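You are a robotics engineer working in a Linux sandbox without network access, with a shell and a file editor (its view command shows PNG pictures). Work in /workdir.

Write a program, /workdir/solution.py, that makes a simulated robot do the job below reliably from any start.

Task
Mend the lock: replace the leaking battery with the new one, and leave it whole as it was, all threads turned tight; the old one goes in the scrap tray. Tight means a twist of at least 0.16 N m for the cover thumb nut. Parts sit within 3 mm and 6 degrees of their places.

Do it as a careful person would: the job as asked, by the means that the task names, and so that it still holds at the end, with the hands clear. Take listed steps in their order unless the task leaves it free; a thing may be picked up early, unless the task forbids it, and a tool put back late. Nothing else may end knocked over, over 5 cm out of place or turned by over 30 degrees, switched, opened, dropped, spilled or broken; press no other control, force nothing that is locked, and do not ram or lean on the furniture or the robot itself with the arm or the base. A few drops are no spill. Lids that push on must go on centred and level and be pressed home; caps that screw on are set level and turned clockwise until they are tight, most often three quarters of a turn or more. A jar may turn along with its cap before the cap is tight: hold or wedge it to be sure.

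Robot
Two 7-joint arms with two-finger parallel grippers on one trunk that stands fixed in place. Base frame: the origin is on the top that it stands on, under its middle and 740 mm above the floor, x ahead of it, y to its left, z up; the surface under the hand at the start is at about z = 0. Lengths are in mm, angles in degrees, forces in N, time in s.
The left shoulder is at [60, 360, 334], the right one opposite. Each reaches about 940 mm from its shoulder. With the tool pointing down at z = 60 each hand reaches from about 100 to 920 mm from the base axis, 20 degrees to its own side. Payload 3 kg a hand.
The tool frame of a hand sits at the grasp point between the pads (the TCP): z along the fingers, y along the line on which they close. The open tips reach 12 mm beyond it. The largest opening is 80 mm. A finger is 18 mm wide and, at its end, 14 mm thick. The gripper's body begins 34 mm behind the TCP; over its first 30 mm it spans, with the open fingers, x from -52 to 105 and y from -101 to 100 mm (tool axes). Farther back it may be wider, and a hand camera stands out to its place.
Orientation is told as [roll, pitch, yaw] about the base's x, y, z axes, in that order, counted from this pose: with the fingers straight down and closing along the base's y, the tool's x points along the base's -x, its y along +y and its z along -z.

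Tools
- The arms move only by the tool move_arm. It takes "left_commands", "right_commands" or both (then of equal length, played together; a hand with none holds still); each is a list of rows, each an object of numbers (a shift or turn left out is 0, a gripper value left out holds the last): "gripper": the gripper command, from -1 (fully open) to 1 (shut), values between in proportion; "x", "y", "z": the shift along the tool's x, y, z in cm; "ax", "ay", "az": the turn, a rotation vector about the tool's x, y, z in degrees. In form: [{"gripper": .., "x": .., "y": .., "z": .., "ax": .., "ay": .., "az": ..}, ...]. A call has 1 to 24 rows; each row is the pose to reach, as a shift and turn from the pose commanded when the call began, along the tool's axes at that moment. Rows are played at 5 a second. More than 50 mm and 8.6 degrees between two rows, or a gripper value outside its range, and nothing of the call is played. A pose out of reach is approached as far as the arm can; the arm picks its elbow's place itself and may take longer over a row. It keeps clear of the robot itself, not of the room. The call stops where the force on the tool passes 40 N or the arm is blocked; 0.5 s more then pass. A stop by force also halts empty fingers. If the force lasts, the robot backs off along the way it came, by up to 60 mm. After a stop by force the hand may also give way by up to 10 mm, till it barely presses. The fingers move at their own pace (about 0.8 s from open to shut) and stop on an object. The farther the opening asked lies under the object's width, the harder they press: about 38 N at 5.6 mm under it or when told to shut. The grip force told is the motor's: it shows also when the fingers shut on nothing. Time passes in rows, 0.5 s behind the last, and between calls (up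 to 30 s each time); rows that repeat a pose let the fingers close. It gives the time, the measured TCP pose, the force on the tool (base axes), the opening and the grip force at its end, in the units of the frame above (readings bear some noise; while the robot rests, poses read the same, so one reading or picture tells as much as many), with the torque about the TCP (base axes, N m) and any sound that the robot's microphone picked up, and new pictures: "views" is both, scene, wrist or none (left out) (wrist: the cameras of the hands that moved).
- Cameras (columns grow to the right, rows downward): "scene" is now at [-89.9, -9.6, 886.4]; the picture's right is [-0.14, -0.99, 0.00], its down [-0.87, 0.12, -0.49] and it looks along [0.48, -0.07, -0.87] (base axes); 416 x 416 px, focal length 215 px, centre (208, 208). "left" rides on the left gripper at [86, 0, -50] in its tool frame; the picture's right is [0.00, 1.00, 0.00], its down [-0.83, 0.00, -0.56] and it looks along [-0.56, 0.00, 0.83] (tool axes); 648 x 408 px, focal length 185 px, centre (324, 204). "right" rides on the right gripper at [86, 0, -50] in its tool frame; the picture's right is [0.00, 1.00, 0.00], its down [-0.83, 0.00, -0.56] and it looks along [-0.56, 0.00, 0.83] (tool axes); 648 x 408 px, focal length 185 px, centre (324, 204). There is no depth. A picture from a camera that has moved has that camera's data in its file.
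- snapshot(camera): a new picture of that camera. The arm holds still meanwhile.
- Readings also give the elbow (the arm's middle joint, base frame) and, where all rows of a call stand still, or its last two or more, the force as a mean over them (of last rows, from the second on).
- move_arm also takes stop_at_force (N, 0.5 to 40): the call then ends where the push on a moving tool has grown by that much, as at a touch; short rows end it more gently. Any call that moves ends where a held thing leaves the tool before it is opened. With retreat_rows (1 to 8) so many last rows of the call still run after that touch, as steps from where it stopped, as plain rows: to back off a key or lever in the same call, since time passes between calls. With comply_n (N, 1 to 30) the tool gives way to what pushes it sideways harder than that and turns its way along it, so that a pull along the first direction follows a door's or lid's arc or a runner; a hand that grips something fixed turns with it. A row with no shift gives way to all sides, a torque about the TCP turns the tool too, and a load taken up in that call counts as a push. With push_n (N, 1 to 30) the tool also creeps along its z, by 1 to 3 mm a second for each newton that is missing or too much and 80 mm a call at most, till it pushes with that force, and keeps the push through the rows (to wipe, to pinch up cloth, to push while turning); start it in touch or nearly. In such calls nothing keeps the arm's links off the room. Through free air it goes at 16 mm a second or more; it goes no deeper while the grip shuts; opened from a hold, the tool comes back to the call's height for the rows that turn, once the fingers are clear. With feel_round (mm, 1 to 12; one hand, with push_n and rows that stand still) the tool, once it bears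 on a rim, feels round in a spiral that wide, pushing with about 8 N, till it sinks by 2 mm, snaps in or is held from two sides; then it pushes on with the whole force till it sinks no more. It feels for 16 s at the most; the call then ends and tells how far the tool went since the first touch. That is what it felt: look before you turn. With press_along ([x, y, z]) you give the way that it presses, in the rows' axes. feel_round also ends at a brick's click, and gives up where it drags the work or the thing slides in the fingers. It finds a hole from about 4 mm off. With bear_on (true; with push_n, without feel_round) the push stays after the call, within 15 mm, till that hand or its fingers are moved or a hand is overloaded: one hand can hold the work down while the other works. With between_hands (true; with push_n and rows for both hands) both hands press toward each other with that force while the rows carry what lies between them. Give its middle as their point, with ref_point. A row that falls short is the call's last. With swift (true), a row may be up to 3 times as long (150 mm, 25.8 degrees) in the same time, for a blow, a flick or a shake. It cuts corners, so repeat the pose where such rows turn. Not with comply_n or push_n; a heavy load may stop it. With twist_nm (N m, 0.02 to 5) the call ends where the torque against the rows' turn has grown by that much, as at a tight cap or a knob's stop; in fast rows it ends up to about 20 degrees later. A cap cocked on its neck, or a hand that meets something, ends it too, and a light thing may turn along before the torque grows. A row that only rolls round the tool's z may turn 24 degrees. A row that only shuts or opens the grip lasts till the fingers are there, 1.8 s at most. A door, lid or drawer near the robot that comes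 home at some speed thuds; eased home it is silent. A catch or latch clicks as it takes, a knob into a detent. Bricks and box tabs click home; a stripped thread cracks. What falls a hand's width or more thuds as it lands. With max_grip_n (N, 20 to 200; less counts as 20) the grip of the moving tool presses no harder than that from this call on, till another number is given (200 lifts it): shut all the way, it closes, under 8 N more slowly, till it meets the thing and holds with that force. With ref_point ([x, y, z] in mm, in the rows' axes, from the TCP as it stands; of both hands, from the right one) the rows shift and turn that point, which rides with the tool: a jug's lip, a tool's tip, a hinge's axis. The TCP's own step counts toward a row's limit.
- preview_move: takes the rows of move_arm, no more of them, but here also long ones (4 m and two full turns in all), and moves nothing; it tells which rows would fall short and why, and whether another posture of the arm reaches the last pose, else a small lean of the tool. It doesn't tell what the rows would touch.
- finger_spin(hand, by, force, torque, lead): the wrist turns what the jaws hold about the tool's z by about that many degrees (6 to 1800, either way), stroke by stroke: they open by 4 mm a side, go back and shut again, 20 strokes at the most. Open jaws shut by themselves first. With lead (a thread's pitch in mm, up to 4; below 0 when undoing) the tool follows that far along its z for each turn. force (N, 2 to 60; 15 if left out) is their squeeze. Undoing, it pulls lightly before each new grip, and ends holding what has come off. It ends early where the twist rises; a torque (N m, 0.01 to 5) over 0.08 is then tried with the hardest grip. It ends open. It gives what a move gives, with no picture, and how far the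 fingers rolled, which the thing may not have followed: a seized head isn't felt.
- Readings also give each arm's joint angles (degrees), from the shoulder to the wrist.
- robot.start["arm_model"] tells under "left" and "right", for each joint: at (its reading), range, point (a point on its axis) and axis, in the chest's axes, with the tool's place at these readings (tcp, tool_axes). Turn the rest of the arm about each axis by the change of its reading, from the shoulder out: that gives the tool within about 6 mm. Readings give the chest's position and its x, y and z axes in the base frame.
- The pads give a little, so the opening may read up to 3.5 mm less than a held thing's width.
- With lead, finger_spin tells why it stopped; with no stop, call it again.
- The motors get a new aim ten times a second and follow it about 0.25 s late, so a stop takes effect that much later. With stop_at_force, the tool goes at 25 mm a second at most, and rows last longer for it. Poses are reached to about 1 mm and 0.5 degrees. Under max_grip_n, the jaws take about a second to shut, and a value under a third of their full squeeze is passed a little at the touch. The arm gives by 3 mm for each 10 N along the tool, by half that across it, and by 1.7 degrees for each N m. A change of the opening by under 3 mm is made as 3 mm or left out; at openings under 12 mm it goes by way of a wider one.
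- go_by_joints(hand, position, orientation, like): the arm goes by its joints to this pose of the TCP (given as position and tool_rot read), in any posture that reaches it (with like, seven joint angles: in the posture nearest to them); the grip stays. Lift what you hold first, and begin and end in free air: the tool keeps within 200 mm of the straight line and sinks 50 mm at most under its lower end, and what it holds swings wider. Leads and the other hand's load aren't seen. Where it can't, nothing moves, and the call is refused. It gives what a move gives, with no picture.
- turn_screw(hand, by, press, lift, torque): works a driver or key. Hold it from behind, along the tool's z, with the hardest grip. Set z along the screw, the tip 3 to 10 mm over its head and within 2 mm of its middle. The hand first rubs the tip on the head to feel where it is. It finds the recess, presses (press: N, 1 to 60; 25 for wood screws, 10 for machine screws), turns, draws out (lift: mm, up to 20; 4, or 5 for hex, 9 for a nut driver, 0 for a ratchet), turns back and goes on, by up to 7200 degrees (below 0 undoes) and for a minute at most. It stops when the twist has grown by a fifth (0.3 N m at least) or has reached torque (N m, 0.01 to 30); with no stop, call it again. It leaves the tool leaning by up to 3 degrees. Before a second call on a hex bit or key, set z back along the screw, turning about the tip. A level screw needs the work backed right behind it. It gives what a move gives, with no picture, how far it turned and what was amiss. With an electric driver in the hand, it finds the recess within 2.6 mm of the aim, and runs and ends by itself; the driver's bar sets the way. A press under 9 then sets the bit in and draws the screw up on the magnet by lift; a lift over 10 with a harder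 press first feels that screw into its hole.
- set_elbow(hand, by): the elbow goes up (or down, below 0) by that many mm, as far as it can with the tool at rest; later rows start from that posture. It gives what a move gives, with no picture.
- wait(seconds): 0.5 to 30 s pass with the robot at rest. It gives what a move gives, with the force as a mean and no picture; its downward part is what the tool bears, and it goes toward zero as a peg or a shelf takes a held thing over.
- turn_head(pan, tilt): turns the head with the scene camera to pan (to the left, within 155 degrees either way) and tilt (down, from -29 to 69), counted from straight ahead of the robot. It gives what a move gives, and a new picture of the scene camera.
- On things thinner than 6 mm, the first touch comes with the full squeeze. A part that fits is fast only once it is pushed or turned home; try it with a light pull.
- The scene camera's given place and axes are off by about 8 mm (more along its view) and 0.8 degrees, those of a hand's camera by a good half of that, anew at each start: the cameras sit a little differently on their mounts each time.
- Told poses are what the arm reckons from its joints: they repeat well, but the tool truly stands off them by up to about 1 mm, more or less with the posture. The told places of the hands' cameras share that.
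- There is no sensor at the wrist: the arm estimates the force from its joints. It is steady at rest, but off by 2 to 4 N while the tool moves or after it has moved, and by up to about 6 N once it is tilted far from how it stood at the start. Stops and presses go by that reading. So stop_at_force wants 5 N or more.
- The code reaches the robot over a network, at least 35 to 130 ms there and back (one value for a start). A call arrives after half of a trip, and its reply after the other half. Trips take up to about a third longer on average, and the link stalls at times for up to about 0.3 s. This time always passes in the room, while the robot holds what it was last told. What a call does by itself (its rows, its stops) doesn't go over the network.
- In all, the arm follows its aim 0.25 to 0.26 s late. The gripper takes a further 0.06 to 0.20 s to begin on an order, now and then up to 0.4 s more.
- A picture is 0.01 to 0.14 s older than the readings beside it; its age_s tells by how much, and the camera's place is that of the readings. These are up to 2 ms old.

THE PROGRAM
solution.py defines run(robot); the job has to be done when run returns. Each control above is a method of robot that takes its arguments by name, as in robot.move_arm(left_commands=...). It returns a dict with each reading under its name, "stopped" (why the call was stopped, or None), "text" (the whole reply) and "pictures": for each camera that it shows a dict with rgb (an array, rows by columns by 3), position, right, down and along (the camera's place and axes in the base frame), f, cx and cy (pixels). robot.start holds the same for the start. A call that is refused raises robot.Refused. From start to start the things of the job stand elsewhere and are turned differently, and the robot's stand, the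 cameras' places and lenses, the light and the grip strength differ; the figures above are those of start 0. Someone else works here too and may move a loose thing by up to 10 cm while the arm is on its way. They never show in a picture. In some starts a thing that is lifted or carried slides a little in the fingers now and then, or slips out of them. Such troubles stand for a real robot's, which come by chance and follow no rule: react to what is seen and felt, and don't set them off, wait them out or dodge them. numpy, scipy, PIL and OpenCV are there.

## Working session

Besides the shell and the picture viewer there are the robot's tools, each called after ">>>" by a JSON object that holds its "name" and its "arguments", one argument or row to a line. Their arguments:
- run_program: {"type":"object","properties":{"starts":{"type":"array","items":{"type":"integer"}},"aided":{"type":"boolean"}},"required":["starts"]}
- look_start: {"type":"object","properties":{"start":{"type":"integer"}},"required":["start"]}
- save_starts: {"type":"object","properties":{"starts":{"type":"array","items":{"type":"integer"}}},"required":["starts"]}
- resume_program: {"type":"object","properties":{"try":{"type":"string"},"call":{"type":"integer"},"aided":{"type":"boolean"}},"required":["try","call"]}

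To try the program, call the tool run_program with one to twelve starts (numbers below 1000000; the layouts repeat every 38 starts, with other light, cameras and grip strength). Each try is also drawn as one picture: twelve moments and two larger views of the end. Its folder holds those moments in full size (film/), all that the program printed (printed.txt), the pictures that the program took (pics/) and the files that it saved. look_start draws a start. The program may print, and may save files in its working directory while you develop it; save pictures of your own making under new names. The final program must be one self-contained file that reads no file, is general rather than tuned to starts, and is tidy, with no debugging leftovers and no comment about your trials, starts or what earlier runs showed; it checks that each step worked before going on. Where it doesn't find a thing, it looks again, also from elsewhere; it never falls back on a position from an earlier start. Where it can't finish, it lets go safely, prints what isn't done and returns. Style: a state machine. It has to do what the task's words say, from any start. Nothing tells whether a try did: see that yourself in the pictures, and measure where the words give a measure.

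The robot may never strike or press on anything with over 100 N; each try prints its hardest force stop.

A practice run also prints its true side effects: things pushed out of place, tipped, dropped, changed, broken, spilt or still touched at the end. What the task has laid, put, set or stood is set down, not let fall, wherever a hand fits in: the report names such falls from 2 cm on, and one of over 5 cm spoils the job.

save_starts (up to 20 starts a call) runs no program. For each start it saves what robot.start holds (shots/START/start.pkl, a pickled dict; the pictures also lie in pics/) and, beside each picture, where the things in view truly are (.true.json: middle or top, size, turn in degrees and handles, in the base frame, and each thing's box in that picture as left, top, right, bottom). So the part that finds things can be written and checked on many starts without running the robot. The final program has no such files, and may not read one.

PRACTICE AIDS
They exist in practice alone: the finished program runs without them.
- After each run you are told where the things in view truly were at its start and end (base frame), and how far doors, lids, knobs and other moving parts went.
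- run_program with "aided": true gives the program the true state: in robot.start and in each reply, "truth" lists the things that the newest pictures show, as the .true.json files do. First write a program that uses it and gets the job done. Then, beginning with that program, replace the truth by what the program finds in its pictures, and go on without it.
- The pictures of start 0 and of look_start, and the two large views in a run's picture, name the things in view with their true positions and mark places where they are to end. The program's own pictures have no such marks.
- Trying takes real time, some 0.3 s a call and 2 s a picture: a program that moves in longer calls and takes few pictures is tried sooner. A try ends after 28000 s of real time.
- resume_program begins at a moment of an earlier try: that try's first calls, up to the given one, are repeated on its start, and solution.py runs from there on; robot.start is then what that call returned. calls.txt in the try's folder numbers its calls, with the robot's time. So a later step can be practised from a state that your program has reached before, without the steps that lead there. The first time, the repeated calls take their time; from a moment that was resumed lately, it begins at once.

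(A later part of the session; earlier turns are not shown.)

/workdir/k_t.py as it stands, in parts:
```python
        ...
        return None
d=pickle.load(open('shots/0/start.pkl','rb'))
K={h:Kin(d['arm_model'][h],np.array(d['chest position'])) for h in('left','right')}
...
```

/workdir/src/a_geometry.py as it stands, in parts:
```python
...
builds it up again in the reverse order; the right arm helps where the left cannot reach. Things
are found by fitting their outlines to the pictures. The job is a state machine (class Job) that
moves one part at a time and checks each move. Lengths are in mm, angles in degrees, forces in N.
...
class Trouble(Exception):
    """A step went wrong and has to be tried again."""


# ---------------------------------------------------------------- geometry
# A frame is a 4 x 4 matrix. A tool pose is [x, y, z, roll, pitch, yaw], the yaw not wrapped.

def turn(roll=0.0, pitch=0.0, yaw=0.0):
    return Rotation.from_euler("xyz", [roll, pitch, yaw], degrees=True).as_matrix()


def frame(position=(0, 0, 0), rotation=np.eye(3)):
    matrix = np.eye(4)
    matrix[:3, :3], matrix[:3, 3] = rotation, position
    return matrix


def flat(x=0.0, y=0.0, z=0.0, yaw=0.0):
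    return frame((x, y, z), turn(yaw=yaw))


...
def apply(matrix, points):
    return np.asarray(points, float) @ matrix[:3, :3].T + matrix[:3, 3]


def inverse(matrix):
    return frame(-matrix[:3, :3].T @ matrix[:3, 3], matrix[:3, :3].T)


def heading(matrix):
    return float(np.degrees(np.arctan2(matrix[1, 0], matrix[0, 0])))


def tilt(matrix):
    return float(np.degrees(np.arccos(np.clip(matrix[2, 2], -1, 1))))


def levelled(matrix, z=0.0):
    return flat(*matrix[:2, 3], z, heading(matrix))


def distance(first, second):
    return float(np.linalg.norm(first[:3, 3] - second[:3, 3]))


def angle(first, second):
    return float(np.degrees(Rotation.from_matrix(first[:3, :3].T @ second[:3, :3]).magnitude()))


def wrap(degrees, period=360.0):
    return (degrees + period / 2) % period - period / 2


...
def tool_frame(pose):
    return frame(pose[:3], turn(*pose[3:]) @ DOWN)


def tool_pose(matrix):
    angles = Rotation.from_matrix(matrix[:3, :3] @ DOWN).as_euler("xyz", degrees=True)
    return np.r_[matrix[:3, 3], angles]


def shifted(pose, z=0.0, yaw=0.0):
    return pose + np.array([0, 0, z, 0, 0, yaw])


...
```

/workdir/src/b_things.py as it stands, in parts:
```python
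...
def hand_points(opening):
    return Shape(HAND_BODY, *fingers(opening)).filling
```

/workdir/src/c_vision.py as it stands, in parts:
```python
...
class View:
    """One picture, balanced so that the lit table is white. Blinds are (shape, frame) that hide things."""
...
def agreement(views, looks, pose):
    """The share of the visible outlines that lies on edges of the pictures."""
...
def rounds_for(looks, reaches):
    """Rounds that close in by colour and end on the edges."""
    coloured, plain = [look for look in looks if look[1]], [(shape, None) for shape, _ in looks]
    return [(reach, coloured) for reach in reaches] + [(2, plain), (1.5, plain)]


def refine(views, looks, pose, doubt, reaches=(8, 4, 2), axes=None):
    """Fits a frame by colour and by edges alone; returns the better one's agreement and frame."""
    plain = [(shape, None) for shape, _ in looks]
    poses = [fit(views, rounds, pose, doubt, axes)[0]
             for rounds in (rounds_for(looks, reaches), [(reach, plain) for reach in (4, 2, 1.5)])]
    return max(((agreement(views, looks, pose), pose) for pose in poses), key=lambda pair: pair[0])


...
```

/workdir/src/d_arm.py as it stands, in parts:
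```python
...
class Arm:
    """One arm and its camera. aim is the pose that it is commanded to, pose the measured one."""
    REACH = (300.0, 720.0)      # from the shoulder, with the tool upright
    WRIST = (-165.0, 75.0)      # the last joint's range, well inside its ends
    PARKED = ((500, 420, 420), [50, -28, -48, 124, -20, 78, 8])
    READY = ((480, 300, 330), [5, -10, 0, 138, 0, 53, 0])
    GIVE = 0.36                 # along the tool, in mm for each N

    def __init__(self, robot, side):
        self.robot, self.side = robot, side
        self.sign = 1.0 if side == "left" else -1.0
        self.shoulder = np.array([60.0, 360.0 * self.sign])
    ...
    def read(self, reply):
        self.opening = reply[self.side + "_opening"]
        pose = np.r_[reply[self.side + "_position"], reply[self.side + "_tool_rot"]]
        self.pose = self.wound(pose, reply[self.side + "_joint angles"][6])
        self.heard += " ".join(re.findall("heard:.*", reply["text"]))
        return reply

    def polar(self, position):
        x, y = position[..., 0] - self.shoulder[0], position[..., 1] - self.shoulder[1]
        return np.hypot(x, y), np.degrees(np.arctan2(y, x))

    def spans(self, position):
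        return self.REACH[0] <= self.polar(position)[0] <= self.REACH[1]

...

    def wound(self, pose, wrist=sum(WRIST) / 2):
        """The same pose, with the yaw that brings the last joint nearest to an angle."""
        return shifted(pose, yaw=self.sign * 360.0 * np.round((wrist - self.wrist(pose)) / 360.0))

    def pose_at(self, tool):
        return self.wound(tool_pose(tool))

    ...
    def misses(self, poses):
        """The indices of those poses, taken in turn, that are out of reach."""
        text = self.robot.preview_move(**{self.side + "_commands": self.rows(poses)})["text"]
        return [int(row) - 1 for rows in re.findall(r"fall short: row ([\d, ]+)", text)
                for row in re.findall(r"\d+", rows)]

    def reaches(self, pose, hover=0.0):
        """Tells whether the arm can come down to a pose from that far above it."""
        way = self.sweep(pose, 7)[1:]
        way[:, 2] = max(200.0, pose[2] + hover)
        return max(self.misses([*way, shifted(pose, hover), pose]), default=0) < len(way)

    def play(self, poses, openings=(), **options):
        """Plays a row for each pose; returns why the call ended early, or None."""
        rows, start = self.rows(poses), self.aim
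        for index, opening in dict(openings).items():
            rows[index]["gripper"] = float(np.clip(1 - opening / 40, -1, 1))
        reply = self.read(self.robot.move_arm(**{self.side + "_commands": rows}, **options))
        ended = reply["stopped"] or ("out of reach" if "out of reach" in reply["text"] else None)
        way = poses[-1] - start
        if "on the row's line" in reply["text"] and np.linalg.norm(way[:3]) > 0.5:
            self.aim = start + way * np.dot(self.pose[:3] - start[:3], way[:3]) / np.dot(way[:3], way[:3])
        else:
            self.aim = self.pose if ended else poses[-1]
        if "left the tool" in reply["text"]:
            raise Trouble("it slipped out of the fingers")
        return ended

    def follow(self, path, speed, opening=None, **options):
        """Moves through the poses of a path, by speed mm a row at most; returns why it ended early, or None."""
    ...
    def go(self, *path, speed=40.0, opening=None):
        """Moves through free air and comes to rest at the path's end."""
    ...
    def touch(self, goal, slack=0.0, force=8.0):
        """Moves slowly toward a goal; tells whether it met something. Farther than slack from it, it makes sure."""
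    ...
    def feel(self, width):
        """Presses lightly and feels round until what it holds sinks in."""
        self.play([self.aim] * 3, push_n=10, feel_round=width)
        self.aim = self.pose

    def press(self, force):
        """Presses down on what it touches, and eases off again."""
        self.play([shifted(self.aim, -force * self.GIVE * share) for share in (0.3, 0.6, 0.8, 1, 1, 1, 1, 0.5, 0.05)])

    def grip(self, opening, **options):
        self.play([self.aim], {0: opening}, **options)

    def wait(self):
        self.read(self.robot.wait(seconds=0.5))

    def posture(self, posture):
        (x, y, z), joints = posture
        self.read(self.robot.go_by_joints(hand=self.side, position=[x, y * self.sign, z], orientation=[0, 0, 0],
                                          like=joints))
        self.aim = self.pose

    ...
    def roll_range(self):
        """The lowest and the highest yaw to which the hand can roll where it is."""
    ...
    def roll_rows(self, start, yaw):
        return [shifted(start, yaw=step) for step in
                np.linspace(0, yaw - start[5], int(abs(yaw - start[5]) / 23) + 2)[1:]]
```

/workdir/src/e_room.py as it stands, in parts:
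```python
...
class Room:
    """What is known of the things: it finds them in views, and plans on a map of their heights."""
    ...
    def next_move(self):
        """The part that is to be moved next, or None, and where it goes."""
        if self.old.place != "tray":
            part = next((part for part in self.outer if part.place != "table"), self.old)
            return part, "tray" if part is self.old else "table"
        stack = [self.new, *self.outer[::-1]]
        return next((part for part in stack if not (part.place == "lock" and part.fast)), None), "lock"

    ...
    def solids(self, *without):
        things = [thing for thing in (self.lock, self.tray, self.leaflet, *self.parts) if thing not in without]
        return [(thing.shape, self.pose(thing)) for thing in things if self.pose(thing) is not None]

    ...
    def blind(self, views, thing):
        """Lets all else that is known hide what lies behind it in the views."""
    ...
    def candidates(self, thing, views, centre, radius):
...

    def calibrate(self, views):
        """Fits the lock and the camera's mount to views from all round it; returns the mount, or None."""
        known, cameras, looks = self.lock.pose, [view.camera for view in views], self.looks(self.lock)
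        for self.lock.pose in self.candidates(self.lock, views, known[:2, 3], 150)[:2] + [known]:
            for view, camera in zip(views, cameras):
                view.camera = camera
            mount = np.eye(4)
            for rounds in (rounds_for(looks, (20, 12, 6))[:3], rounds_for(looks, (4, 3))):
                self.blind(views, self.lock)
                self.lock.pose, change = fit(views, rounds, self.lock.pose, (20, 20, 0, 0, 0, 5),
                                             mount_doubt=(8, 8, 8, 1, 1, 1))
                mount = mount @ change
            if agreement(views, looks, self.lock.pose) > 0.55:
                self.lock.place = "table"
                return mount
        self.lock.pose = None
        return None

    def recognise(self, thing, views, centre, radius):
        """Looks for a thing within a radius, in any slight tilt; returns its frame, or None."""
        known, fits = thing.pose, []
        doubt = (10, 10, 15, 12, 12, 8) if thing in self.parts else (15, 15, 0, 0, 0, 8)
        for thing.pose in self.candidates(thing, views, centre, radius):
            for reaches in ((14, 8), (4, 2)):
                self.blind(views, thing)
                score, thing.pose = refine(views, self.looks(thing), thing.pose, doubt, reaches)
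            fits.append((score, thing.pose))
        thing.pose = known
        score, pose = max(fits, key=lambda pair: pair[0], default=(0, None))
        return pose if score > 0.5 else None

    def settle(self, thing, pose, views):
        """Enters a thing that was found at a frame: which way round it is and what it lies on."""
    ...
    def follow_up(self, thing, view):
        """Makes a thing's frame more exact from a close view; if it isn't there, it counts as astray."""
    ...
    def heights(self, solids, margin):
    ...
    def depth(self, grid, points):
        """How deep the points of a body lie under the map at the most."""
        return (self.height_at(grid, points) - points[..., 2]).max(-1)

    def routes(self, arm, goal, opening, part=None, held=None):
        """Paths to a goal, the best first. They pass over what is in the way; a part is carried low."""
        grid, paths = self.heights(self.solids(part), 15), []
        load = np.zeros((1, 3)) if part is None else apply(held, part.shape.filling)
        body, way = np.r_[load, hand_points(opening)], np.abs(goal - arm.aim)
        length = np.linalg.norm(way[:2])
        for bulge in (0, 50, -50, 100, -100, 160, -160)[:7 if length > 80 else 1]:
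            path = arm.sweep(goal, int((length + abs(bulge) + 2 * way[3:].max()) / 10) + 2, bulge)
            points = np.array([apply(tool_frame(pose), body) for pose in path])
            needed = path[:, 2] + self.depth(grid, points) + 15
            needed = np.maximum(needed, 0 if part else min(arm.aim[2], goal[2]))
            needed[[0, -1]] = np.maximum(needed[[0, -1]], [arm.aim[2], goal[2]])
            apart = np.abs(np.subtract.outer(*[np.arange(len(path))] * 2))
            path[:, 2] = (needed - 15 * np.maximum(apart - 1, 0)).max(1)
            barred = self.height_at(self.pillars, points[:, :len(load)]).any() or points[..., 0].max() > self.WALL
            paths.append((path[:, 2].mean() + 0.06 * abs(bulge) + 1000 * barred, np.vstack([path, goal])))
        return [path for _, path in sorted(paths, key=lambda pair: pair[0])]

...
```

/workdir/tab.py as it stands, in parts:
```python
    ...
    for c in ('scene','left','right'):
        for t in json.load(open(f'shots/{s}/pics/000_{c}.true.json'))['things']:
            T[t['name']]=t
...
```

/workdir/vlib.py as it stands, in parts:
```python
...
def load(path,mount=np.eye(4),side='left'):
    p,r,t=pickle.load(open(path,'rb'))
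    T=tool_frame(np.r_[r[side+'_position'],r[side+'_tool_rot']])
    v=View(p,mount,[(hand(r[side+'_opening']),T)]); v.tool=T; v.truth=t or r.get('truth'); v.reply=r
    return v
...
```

```bash
cd /workdir; python3 - <<'E'
s=open('src/a_geometry.py').read()
s=s.replace('''    """A step went wrong and has to be tried again."""
''','''    """A step went wrong and has to be tried again."""


class Stuck(Exception):
    """A step went wrong too often."""
''')
open('src/a_geometry.py','w').write(s)
s=open('src/e_room.py').read()
i=s.index('    def calibrate('); j=s.index('    def recognise(')
s=s[:i]+'''    def calibrate(self, views, centre, radius):
        """Fits the lock and the camera's mount to views from all round it; returns both frames, or Nones."""
        known, cameras, looks, fits = self.lock.pose, [view.camera for view in views], self.looks(self.lock), []
        for self.lock.pose in self.candidates(self.lock, views, centre, radius)[:2]:
            for view, camera in zip(views, cameras):
                view.camera = camera
            mount = np.eye(4)
            for rounds in (rounds_for(looks, (20, 12, 6))[:3], rounds_for(looks, (4, 3))):
                self.blind(views, self.lock)
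                self.lock.pose, change = fit(views, rounds, self.lock.pose, (20, 20, 0, 0, 0, 5),
                                             mount_doubt=(8, 8, 8, 1, 1, 1))
                mount = mount @ change
            fits.append((agreement(views, looks, self.lock.pose), self.lock.pose, mount))
        self.lock.pose = known
        score, pose, mount = max(fits, key=lambda found: found[0], default=(0, None, None))
        return (pose, mount) if score > 0.5 and len(views) > 1 else (None, None)

'''+s[j:]
open('src/e_room.py','w').write(s)
E
cat > src/f_job.py <<'E'


# ---------------------------------------------------------------- the job

class State(Enum):
    SURVEY = "park the arms and look over the table with the head"
    PLAN = "choose the next move and the arm for it"
    FIND = "look for a thing from all round"
    REACH = "go over the part and look at it"
    GRASP = "take hold of it"
    UNSCREW = "undo a nut"
    LIFT = "lift the part clear"
    LAY = "lay it on the table"
    DISCARD = "lay it in the scrap tray"
    SEAT = "put it in its place in the lock"
    FASTEN = "press it home or screw it tight"
    RELEASE = "let go and see that it is where it should be"
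    RECOVER = "get clear after a trouble"
    GIVE_UP = "let go safely and say what is not done"
    DONE = "done"


class Job:
    HOVER = 70.0
    LOOKOUTS = ((330, -100), (420, 250), (380, -400))

    def __init__(self, robot):
        self.robot, self.room, self.counts = robot, Room(), Counter()
        self.arms = Arm(robot, "left"), Arm(robot, "right")
        self.arm = self.taker = None                    # the arm at work, and the one that ends the move
        self.part = self.target = self.sought = None
        self.grip = self.held = self.bias = None        # tool in part, part in tool, and the camera's error in that
        self.square = False                             # the part sits in the fingers as its place needs it

    def run(self):
        state = State.SURVEY
        while state is not State.DONE:
            try:
                state = getattr(self, state.name.lower())()
            except (Trouble, self.robot.Refused) as trouble:
                print(f"{state.name} ({self.part.name if self.part else 'start'}): {trouble}")
                state = State.DONE if state is State.GIVE_UP else State.RECOVER
            except Stuck:
                state = State.GIVE_UP

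    # ---- states

    def survey(self):
        for arm in self.arms:
            arm.follow(np.r_[arm.aim[:2], max(arm.aim[2], 380), arm.aim[3:]], 45.0, 80)
            arm.posture(arm.PARKED)
        room = self.room
        for pan, down in (self.robot.start["head pan, tilt"], (0, 60), (-30, 60), (30, 60)):
            room.survey(View(self.robot.turn_head(pan=pan, tilt=down)["pictures"]["scene"]))
            if all(thing.pose is not None for thing in (room.lock, room.leaflet, room.tray, room.new)):
                break
        return State.PLAN

    def plan(self):
        room = self.room
        self.part, self.target = room.next_move()
        if self.part is None:
            self.use(None)
            print("The lock is whole with its new battery, and the old one lies in the scrap tray.")
            return State.DONE
        self.sought = next((thing for thing in (room.lock, room.tray, self.part) if thing.place == "astray"), None)
        if self.sought:
            left, right = self.arms
            self.use(left if left.polar(self.lookout()[0])[0] < 680 else right)
        else:
            here = room.pose(self.part)
            there = {"lock": room.lock.pose @ self.part.seat, "tray": room.tray.pose, "table": here}[self.target]
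            self.taker = self.arm_for(there, "put")
            self.use(self.arm_for(here, "pick", None if self.part.place == "lock" else self.taker))
        if self.arm.mount is None:
            self.sought = room.lock
        return State.FIND if self.sought else State.REACH

    def find(self):
        thing, arm, room = self.sought, self.arm, self.room
        self.count(("searches", thing), 16)
        centre, height, radius = self.lookout()
        views, mount = self.look_round(centre, height), arm.mount
        if mount is None:
            pose, mount = room.calibrate(views, centre, radius)
        else:
            pose = room.recognise(thing, views, centre, radius)
        self.counts["misses", thing] = self.counts["misses", thing] + 1 if pose is None else 0
        if pose is not None and height < 200 and np.linalg.norm(pose[:2, 3] - centre) < 110:
            arm.mount = mount
            room.settle(thing, pose, views)
        elif pose is not None:
            thing.pose = pose
        return State.PLAN

    def reach(self):
        self.count(("picks", self.part, self.target), 12)
        opening = self.choose_grip()
        self.travel(shifted(self.arm.pose_at(self.room.pose(self.part) @ self.grip), self.HOVER), opening)
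        self.room.follow_up(self.part, self.look())
        return State.GRASP

    def grasp(self):
        part, arm, pose = self.part, self.arm, self.room.pose(self.part)
        goal = arm.pose_at(pose @ self.grip)
        arm.go(shifted(goal, 36), speed=25)
        arm.touch(goal, slack=3)
        short = arm.pose[2] - goal[2]
        if short < 5:
            arm.grip(0, max_grip_n=200)
        if short >= 5 or not -5 < arm.opening - part.width < (3 if self.square else 22):
            part.pose, part.place = pose, "astray"
            raise Trouble("the fingers did not get it")
        self.held = frame((0, 0, short)) @ self.held
        on_stud = part.fastening == "thread" and distance(pose, self.room.lock.pose @ part.seat) < THREAD_LENGTH + 3
        return State.UNSCREW if on_stud else State.LIFT

    def unscrew(self):
        arm = self.arm
        top = (self.part.seat @ self.part.grip)[2, 3] + THREAD_LENGTH
        for turns in (THREAD_TURNS + 0.8, 2, 2):
            self.spin(360 * turns, top, arm.roll_range())
            start = arm.aim
            if not arm.touch(shifted(start, 10), force=6):
                return State.LIFT
            arm.follow(start, 5.0)
        raise Trouble("the nut does not come off")

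    def lift(self):
        part, arm = self.part, self.arm
        rise = part.lead_in + 8 if part.place == "lock" and part.fastening != "thread" else 10
        part.place, part.fast = "hand", False
        score, seen = self.see_held(self.look(), self.held, (3, 1, 2, 1, 3, 1))
        if score > 0.5 and distance(seen, self.held) > 4:
            self.held, self.square = seen, False
        self.bias = inverse(seen) @ self.held
        arm.go(shifted(arm.aim, rise), speed=25)
        if self.target == "table" or not self.square or arm is not self.taker:
            return State.LAY
        return State.DISCARD if self.target == "tray" else State.SEAT

    def lay(self):
        spots = self.room.spots(self.part, self.held, self.arm, self.taker)
        spot = self.reachable(None, spots[3 * self.counts["blocked", self.part]:][:20])
        self.set_down(self.approach(None, spot, 22), "table")
        self.part.pose = levelled(self.part.pose)
        return State.RELEASE

    def discard(self):
        spots = [flat(x, 0, TRAY_FLOOR, yaw + half_turn) for yaw in (0, 15, -15, 30, -30)
                 for x in ((0, 12, -12) if abs(yaw) == 30 else (0,)) for half_turn in (0, 180)]
        self.set_down(self.approach(self.room.tray, self.reachable(self.room.tray, spots), 45), "tray")
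        return State.RELEASE

    def seat(self):
        part, arm, lock = self.part, self.arm, self.room.lock
        seats, height = [part.seat], part.lead_in + 12
        if part.fastening == "thread":
            seats = sorted((part.seat @ flat(z=THREAD_LENGTH, yaw=yaw) for yaw in range(0, 360, 45)),
                           key=lambda seat: arm.strain(arm.pose_at(lock.pose @ seat @ inverse(self.held))))
            height -= THREAD_LENGTH
        goal = self.approach(lock, self.reachable(lock, seats), height)
        if not self.square:
            return State.LAY
        arm.heard = ""
        arm.touch(shifted(goal, -5), slack=8)
        for width in (3, 4, 5):
            if arm.pose[2] - goal[2] > 3:
                arm.feel(width)
        if abs(arm.pose[2] - goal[2]) > 3:
            raise Trouble("it does not go into its place")
        return State.FASTEN

    def fasten(self):
        part, arm = self.part, self.arm
        part.place = "lock"
        if part.fastening == "thread":
            self.tighten()
        elif part.fastening == "snap":
            for force in (25, 30, 34):
                if "snap" not in arm.heard:
                    arm.press(force)
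            if "snap" not in arm.heard:
                raise Trouble("it does not snap in")
        part.fast = True
        return State.RELEASE

    def release(self):
        arm = self.arm
        arm.grip(min(arm.opening + (9 if self.part.place == "tray" else 14), 80))
        arm.go(shifted(arm.aim, self.HOVER), speed=25)
        self.room.follow_up(self.part, self.look())
        return State.PLAN

    def recover(self):
        self.count(("troubles", self.part, self.target), 8)
        part, arm = self.part, self.arm
        if arm is None:
            return State.SURVEY
        arm.wait()
        if self.carries():
            part.pose = tool_frame(arm.pose) @ self.held
            if arm.opening > 0.6 * part.width:
                return State.LAY
            part.place = "astray"
        arm.grip(min(max(arm.opening + 10, part.opening), 80))
        arm.go(shifted(arm.aim, max(150 - arm.aim[2], 20)), speed=25)
        return State.PLAN

    def give_up(self):
        room, arm = self.room, self.arm
        undone = [part.name for part in room.outer if part.place != "lock"]
        print("The job is not done. The old battery is " + ("" if room.old.place == "tray" else "not ") +
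              "in the scrap tray, the new one is " + ("" if room.new.place == "lock" else "not ") +
              "in the lock. Not fitted or not fast: " + (", ".join(undone) or "nothing") + ".")
        if arm is not None:
            if self.carries():
                arm.touch(shifted(arm.aim, -arm.aim[2]))
                self.part.place = "astray"
            arm.grip(min(arm.opening + 14, 80))
            arm.go(shifted(arm.aim, max(150 - arm.aim[2], 20)), speed=25)
            self.use(None)
        return State.DONE

    # ---- choosing and moving the arms

    def count(self, key, limit):
        self.counts[key] += 1
        if self.counts[key] > limit:
            raise Stuck()

    def carries(self):
        return self.part is not None and self.part.place == "hand"

    def arm_for(self, place, task, rather=None):
        """The arm that has failed least at a task with this part; of equals, the one that reaches a place best."""
        return min(self.arms, key=lambda arm: (self.counts[task, self.part, arm],
                                               0 if arm.spans(place[:3, 3]) else arm.polar(place[:3, 3])[0],
                                               arm is not rather))

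    def use(self, arm):
        """Parks the arm at work, if it is another one, and brings this one forward."""
        if arm is not self.arm:
            if self.arm is not None:
                x, y, z = Arm.READY[0]
                self.travel(np.array([x, y * self.arm.sign, z, 0, 0, 0], float))
                self.arm.posture(Arm.PARKED)
            self.arm = arm
            if arm is not None:
                arm.posture(Arm.READY)

    def travel(self, goal, opening=None):
        arm, part = self.arm, self.part if self.carries() else None
        paths = self.room.routes(arm, goal, max(arm.opening, opening or 0), part, self.held)
        path = next((path for path in paths[:-1] if not arm.misses(path[::len(path) // 22 + 1])), paths[0])
        arm.go(*path, speed=30 if part else 45, opening=opening)
        if part and arm.opening < 0.6 * part.width:
            raise Trouble("it slipped out of the fingers")

    # ---- looking

    def look(self):
        if self.carries():
            self.part.pose = tool_frame(self.arm.pose) @ self.held
        return self.arm.look()

    def lookout(self):
        """Where to look for the thing sought, from what height and how far round: farther after each miss."""
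        thing, lookouts = self.sought, [(np.array(spot, float), 280, 320) for spot in self.LOOKOUTS]
        if thing.pose is not None:
            centre = thing.pose[:2, 3]
            lookouts = [(centre, 170 if thing is self.room.lock else 130, 150), (centre, 250, 320)] + lookouts
        return lookouts[self.counts["misses", thing] % len(lookouts)]

    def look_round(self, centre, height):
        """Views of a place from three sides and heights."""
        arm, views, y = self.arm, [], float(np.clip(centre[1], -470, 450))
        nearest = arm.shoulder[0] + np.sqrt(max(340 ** 2 - (y - arm.shoulder[1]) ** 2, 0))
        stances = [(55, 0), (-50, 45), (-145, 10)]
        for wrist, rise in stances if arm.wrist(arm.aim) > -45 else stances[::-1]:
            for x in np.clip(centre[0], nearest, 500) + np.array([0, 50, 100]):
                pose = np.array([x, y, height + rise, 0, 0, 0], float)
                pose = self.room.cleared(shifted(pose, yaw=arm.polar(pose)[1] + arm.sign * wrist))
                if arm.reaches(pose):
                    self.travel(pose, 80)
                    views.append(self.look())
                    break
        if not views:
            self.counts["misses", self.sought] += 1
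            raise Trouble("the hand can't get there to look")
        return views

    def see_held(self, view, held, doubt):
        tool = tool_frame(self.arm.pose)
        self.room.blind([view], self.part)
        score, pose = refine([view], self.part.looks, tool @ held, doubt, axes=tool)
        return score, inverse(tool) @ pose

    def follow_slide(self, view):
        """Takes in how the part has slid between the fingers since it was lifted."""
        before = self.held @ inverse(self.bias)
        score, seen = self.see_held(view, before, (1.5, 0, 2, 0, 3, 0))
        slide = distance(seen @ self.part.grip, before @ self.part.grip), angle(seen, before)
        if score > 0.4 and max(slide) > 0.8:
            self.held = seen @ self.bias
        if max(slide) > 6:
            self.square = False

    # ---- handling

    def choose_grip(self):
        """Chooses the plainest grip that is free and in reach; returns the opening for it."""
        part, arm, room, pose = self.part, self.arm, self.room, self.room.pose(self.part)
        grid, options = room.heights(room.solids(part), 5), []
        slants = [(0, 0)] if part.place == "lock" else itertools.product((0, 15, 30), (0, 20, -20, 35, -35))
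        for (lean, skew), yaw in itertools.product(slants, np.arange(0, 360, min(part.period, 180))):
            tool = tool_pose(pose @ flat(yaw=yaw) @ part.grip) * [1, 1, 1, 0, 1, 1] + [0, 0, 0.11 * lean, 0, lean, skew]
            tool, opening = arm.wound(tool), min(part.opening + 0.6 * abs(skew), 80)
            clash = max(room.depth(grid, apply(tool_frame(tool), hand_points(opening))), 0)
            awkward = 0.05 * arm.strain(tool) + (12 if yaw and part.period > 45 else 0)
            options.append((5 * clash + lean + 2 * abs(skew) + awkward, tool, opening, lean, skew, yaw % part.period))
        for _, tool, opening, lean, skew, yaw in sorted(options, key=lambda option: option[0]):
            if arm.strain(tool) < 150 and arm.reaches(tool, self.HOVER):
                self.grip = inverse(pose) @ tool_frame(tool)
                self.held = inverse(flat(z=0.11 * lean, yaw=yaw) @ part.grip @ frame(rotation=turn(pitch=lean)))
                self.square = lean == skew == yaw == 0 and part.place != "loose"
                return opening
        self.counts["pick", part, arm] += 1
        raise Trouble(f"the {arm.side} arm can't reach it")

    def pose_for(self, base, spot):
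        """The tool's pose that puts the part at a spot on a thing or, with no thing, on the table."""
        return self.arm.pose_at((spot if base is None else base.pose @ spot) @ inverse(self.held))

    def reachable(self, base, spots):
        for spot in spots:
            pose = self.pose_for(base, spot)
            if self.arm.strain(pose) < 150 and self.arm.reaches(pose, self.HOVER):
                return spot
        self.counts["put", self.part, self.arm] += 1
        raise Trouble(f"the {self.arm.side} arm can't reach a place for it")

    def approach(self, base, spot, height):
        """Carries the part over a spot, looks at both and lines them up; returns the tool's pose at the spot."""
        self.travel(shifted(self.pose_for(base, spot), height))
        view = self.look()
        if base is not None:
            self.room.follow_up(base, view)
        self.follow_slide(view)
        goal = self.pose_for(base, spot)
        self.arm.go(shifted(goal, height), speed=15)
        return goal

    def set_down(self, goal, place):
        part, arm = self.part, self.arm
        arm.touch(shifted(goal, -10), slack=13)
        if arm.pose[2] - goal[2] > 16:
            self.counts["blocked", part] += 1
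            raise Trouble("something is in the way")
        part.pose, part.place = tool_frame(arm.pose) @ self.held, place
        for other in self.arms:
            del self.counts["pick", part, other]

    def regrip_rows(self, start, yaw):
        """Rows that open the fingers and roll them back to a yaw; the second one takes the opening."""
        return [start, start] + self.arm.roll_rows(start, yaw)

    def spin(self, degrees, height, span):
        """Turns a nut stroke by stroke within a span of yaws, following its thread to a height; ends holding it."""
        arm, (first, last) = self.arm, span[::int(np.sign(degrees))]
        arm.follow(arm.aim * [1, 1, 1, 0, 0, 1], 5.0)
        while abs(degrees) > 1:
            stroke = np.clip(last - arm.aim[5], -abs(degrees), abs(degrees))
            degrees -= stroke
            rows = [arm.aim] + arm.roll_rows(arm.aim, arm.aim[5] + stroke)
            rise = np.clip(height - arm.aim[2], -abs(stroke) / 360, abs(stroke) / 360)
            rows = [shifted(row, z) for row, z in zip(rows, np.linspace(0, rise, len(rows)))]
            openings = {0: 0}
            if abs(degrees) > 1:
                openings[len(rows) + 1] = self.part.width + 8
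                rows += self.regrip_rows(rows[-1], first)
            ended = arm.play(rows, openings)
            if ended:
                raise Trouble(f"the turning stopped: {ended}")

    def tighten(self):
        """Runs the nut down, then turns on until its corners have twice pushed the fingers apart.

        The fingers ride over the corners at about twice the twist that is asked, far short of harm to the thread.
        """
        arm, rises = self.arm, 0
        low, high = arm.roll_range()
        arm.grip(0, max_grip_n=30)
        self.spin(260 - 360 * THREAD_TURNS, (self.part.seat @ self.part.grip)[2, 3], (low, high))
        for _ in range(70):
            if arm.aim[5] - 15 < low:
                arm.play(self.regrip_rows(arm.aim, high), {1: self.part.width + 8})
                arm.grip(0)
            before = arm.opening
            arm.play([shifted(arm.aim, yaw=-15)])
            rises += arm.opening > before + 0.35
            if rises == 2:
                return
        raise Trouble("the nut does not get tight")


def run(robot):
    Job(robot).run()
E
python3 - <<'E'
s=open('/workdir/src/d_arm.py').read()
s=s.replace('''    def wound(self, pose,''','''    def strain(self, pose):
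        return abs(self.wrist(pose) - sum(self.WRIST) / 2)

    def wound(self, pose,''')
s=s.replace("WRIST = (-165.0, 75.0)","WRIST = (-157.0, 68.0)")
open('/workdir/src/d_arm.py','w').write(s)
s=open('/workdir/src/e_room.py').read()
s=s.replace('''    def routes(self''','''    def cleared(self, pose):
        """The pose, raised as far as the open hand needs."""
        points = apply(tool_frame(pose), hand_points(80))
        return shifted(pose, max(self.depth(self.heights(self.solids(), 20), points) + 20, 0))

    def routes(self''')
open('/workdir/src/e_room.py','w').write(s)
E
cat > src/x_log.py <<'E'


# ---- development only
import pickle as _pk, time as _tm, traceback as _tb, os as _os
_TN = {'lever':'door lever','thumb turn':'thumb turn','cover':'lock cover','clamp':'battery clamp','old battery':'leaking battery','new battery':'new battery','near nut':'cover thumb nut','far nut':'cover thumb nut','lock':'door lock','scrap tray':'scrap tray','leaflet':'leaflet'}
class _Spy:
    def __init__(s, robot):
        s.r, s.start, s.Refused, s.t, s.truth, s.n, s.pics, s.job = robot, robot.start, robot.Refused, 0, None, 0, 0, None
        s.log = open('log.txt', 'w'); s.full = open('full.txt', 'w')
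    def say(s, *a): print('%6.1f #%d' % (s.t, s.n), *a, file=s.log, flush=True)
    def __getattr__(s, name):
        def call(**kw):
            s.n += 1
            r = getattr(s.r, name)(**kw); s.t = r.get('t', s.t)
            text = ' | '.join(l for l in r['text'].split('\n') if not l.startswith(('left_', 'right_', 'chest', 'head', 't:', 'stops so far')) and 'joints allow' not in l)
            side = s.job.arm.side if s.job and s.job.arm else 'left'
            rows = kw.get(side + '_commands')
            print(s.n, s.t, name, {k: v for k, v in kw.items() if 'commands' not in k}, len(rows or ()), [r.get(side + '_' + k) for k in ('position', 'tool_rot', 'contact_force', 'opening', 'grasp_force', 'joint angles')], text[:330], file=s.full, flush=True)
            if name != 'preview_move' and ('heard' in text or 'out of reach' in text or (r.get('stopped') and 'as was asked' not in text and 'sank' not in text)): s.say('   !', name, text[:200])
            if r.get('pictures'):
                s.truth = r.get('truth'); s.pics += 1
                cam, p = list(r['pictures'].items())[0]; j = s.job
                _pk.dump(dict(pic={k: v for k, v in p.items() if k != 'rgb'}, png=cv2.imencode('.png', p['rgb'])[1], cam=cam, truth=s.truth, arm=j.arm and (j.arm.pose, j.arm.opening, j.arm.mount), held=j.held, part=j.part and j.part.name,
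                              things={t.name: (t.place, t.pose) for t in (j.room.lock, j.room.tray, j.room.leaflet, *j.room.parts)}), open('p%03d.pkl' % s.pics, 'wb'))
            return r
        return call
    def err(s, name, pose):
        ts = [t for t in s.truth or () if t['name'] == _TN[name]]
        if not ts or pose is None: return ''
        t = min(ts, key=lambda t: np.linalg.norm(np.array(t['centre'][:2]) - pose[:2, 3]))
        T = flat(*t['centre'][:2], t['foot_top_z'][0], t['yaw']) @ flat(0, -51.7 * (name == 'lever')); d = inverse(T) @ pose
        return 'ERR %.1f %.1f %.1f y%.1f tilt %s' % (*d[:3, 3], wrap(heading(d), 45 if 'nut' in name else 180 if name in ('scrap tray', 'clamp', 'thumb turn', 'old battery') else 360), t['tilt'])
def _p(F): return 'None' if F is None else '(%.1f %.1f %.1f y%.1f t%.1f)' % (*F[:3, 3], heading(F), tilt(F))
def run(robot):
    spy = _Spy(robot); job = spy.job = Job(spy); room = job.room
    def hook(owner, name, after=None, before=None):
        f = getattr(owner, name)
        def g(*a, **k):
            if before: before(*a, **k)
            t0 = _tm.process_time(); r = f(*a, **k)
            if after: after(r, _tm.process_time() - t0, *a, **k)
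            return r
        setattr(owner, name, g)
    def state(name):
        f = getattr(job, name)
        def g():
            if name not in ('plan',): spy.say(name.upper(), (job.sought if name == 'find' else job.part).name if job.part else '', job.arm.side[0] if job.arm else '')
            try: return f()
            except (Trouble, spy.Refused) as e: spy.say('   TROUBLE', e); raise
        setattr(job, name, g)
    for st in State:
        if st is not State.DONE: state(st.name.lower())
    hook(room, 'survey', lambda r, dt, v: spy.say('   survey', *[f'{t.name} {_p(t.pose)} {spy.err(t.name, t.pose)};' for t in (room.lock, room.leaflet, room.tray, room.new)], '%.1fs' % dt))
    hook(room, 'calibrate', lambda r, dt, v, *a: spy.say('   calib p%d' % spy.pics, len(v), _p(r[0]), spy.err('lock', r[0]), 'mount', None if r[1] is None else np.round(r[1][:3, 3], 1), '%.1fs' % dt))
    hook(room, 'recognise', lambda r, dt, t, v, *a: spy.say('   recog p%d' % spy.pics, len(v), t.name, _p(r), r is not None and round(agreement(v, room.looks(t), r), 2), '%.1fs' % dt))
    hook(room, 'settle', lambda r, dt, t, *a: spy.say('   settle', t.name, t.place, spy.err(t.name, t.pose)))
    hook(room, 'refit', lambda r, dt, t, *a: spy.say('   refit p%d' % spy.pics, t.name, '%.2f' % r[0], 'moved', _p(inverse(room.pose(t)) @ r[1]), spy.err(t.name, r[1])))
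    hook(job, 'see_held', lambda r, dt, v, held, d: spy.say('   held p%d %.2f' % (spy.pics, r[0]), 'd', np.round(apply(r[1] @ inverse(held), [0, 0, 0]), 1), 'a%.1f' % angle(r[1], held), 'op', job.arm.opening, spy.err(job.part.name, tool_frame(job.arm.pose) @ job.held)))
    hook(job, 'choose_grip', lambda r, dt: None if job.square else spy.say('   grip', np.round(tool_pose(job.grip), 1)))
    hook(job, 'approach', lambda r, dt, *a: spy.say('   goal', np.round(r, 1).tolist()))
    for arm in job.arms:
        hook(arm, 'touch', lambda r, dt, g, *a, arm=arm, **k: r and spy.say('   touch z%.1f' % arm.pose[2]))
        hook(arm, 'feel', lambda r, dt, w, arm=arm: spy.say('   FEEL', np.round(arm.pose[:3], 1).tolist()))
        hook(arm, 'roll_range', lambda r, dt: spy.say('   range %.0f' % (r[1] - r[0])))
    try:
        if 'RESUME' in globals(): RESUME(job)
        job.run()
    except Exception: spy.say(_tb.format_exc()); raise
    finally: print('t', spy.t, 'calls', spy.n, 'pics', spy.pics)
E
cat > mk.sh <<'E'
#!/bin/bash
cd /workdir; cat src/[a-f]_*.py > final.py
if [ "$1" = final ]; then cp final.py solution.py; else cat final.py src/x_log.py $1 > solution.py; fi
python3 -m pyflakes final.py 2>/dev/null; python3 -c "import solution"; wc -l final.py
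E
chmod +x mk.sh; ./mk.sh
cat > t.py <<'E'
exec(open('final.py').read())
import json,pickle,time
exec(open('src/x_layouts.py').read())
class Fake:
    start=pickle.load(open('shots/0/start.pkl','rb'))
ims=[]
for s in range(38):
    room=Room(); L,R=Arm(Fake,'left'),Arm(Fake,'right')
    l=[t for c in ('scene','left','right') for t in json.load(open(f'shots/{s}/pics/000_{c}.true.json'))['things'] if t['name']=='leaflet'][0]
    room.leaflet.pose=flat(l['centre'][0]-15,l['centre'][1],0,l['yaw'])
    for th,(x,y,a) in zip((room.lock,room.new,room.tray),LAY[s]): th.pose=flat(x,y,0,a)
    out=[]; t0=time.time(); ims.append(None)
    for p in room.outer+[room.old,room.new]:
        arm,taker=(L,R) if p is room.old else (R,L) if p is room.new else (L,L)
        if p is room.old and L.spans(room.tray.pose[:3,3]): p.place='tray'; p.pose=room.tray.pose; continue
        p.pose=room.pose(p); p.place='hand'; held=inverse(p.grip@frame(rotation=turn(pitch=30*(p is room.new))))
        sp=room.spots(p,held,arm,taker)
        if not sp: out.append(p.name+' NONE'); p.pose=None; continue
        out.append('%d'%distance(sp[0],p.pose)); p.pose=sp[0]; p.place='table'
        if p is room.old: p.place='tray'; p.pose=room.tray.pose
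    print(s,*out,'%.1fs'%(time.time()-t0),end=' | ')
    g=np.maximum(room.heights(room.solids(),0),room.pillars)[30:170,40:265]
    im=cv2.applyColorMap(np.clip(np.sqrt(g)*20,0,255).astype(np.uint8),cv2.COLORMAP_TURBO)[::-1,::-1].copy(); cv2.putText(im,str(s),(2,12),0,.4,(255,255,255)); ims[-1]=im
while len(ims)%7: ims.append(ims[0]*0)
cv2.imwrite('v/a.png',np.vstack([np.hstack(ims[i:i+7]) for i in range(0,len(ims),7)]))
E
python3 t.py
```

```text
1242 final.py
0 224 247 314 201 408 173 new battery NONE 7.3s | 1 225 252 233 276 466 158 old battery NONE new battery NONE 7.7s | 2 160 382 202 263 470 187 old battery NONE new battery NONE 7.0s | 3 151 184 238 327 466 167 new battery NONE 6.6s | 4 431 187 244 376 cover NONE 113 new battery NONE 6.7s | 5 480 293 178 441 cover NONE 172 new battery NONE 7.3s | 6 417 196 464 133 497 175 new battery NONE 7.1s | 7 535 144 217 410 cover NONE 184 new battery NONE 6.6s | 8 163 264 621 432 448 582 new battery NONE 8.0s | 9 239 397 449 318 479 236 227 new battery NONE 8.7s | 10 195 219 161 371 530 173 new battery NONE 8.7s | 11 331 173 515 316 493 114 old battery NONE new battery NONE 8.4s | 12 531 361 700 265 cover NONE 245 old battery NONE new battery NONE 9.0s | 13 148 243 253 233 506 185 211 454 8.5s | 14 392 120 197 339 cover NONE 122 old battery NONE new battery NONE 8.3s | 15 131 588 221 463 cover NONE 178 new battery NONE 8.0s | 16 157 162 260 299 469 176 new battery NONE 8.0s | 17 154 234 204 437 556 496 old battery NONE new battery NONE 8.6s | 18 239 296 279 247 441 231 230 new battery NONE 6.9s | 19 391 521 595 410 563 176 new battery NONE 6.6s | 20 228 250 280 263 430 304 245 529 6.6s | 21 216 132 542 350 528 245 old battery NONE new battery NONE 7.2s | 22 499 583 527 326 cover NONE 455 old battery NONE new battery NONE 8.2s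 | 23 527 188 177 418 cover NONE 190 new battery NONE 9.0s | 24 147 207 227 327 503 184 new battery NONE 9.0s | 25 503 145 212 116 547 150 new battery NONE 9.1s | 26 466 544 324 421 582 498 new battery NONE 9.2s | 27 174 433 228 130 491 189 new battery NONE 8.6s | 28 426 580 399 257 cover NONE 128 old battery NONE new battery NONE 9.0s | 29 323 149 176 249 457 160 old battery NONE new battery NONE 9.3s | 30 387 490 178 375 cover NONE 169 new battery NONE 8.6s | 31 435 247 548 476 cover NONE 144 new battery NONE 8.6s | 32 156 406 203 392 506 186 279 new battery NONE 9.3s | 33 209 397 123 285 484 367 213 561 10.6s | 34 229 167 285 288 480 446 new battery NONE 9.6s | 35 426 155 226 347 527 179 new battery NONE 10.0s | 36 360 500 557 430 579 194 new battery NONE 9.7s | 37 208 153 194 323 427 118 old battery NONE new battery NONE 10.1s | 
```

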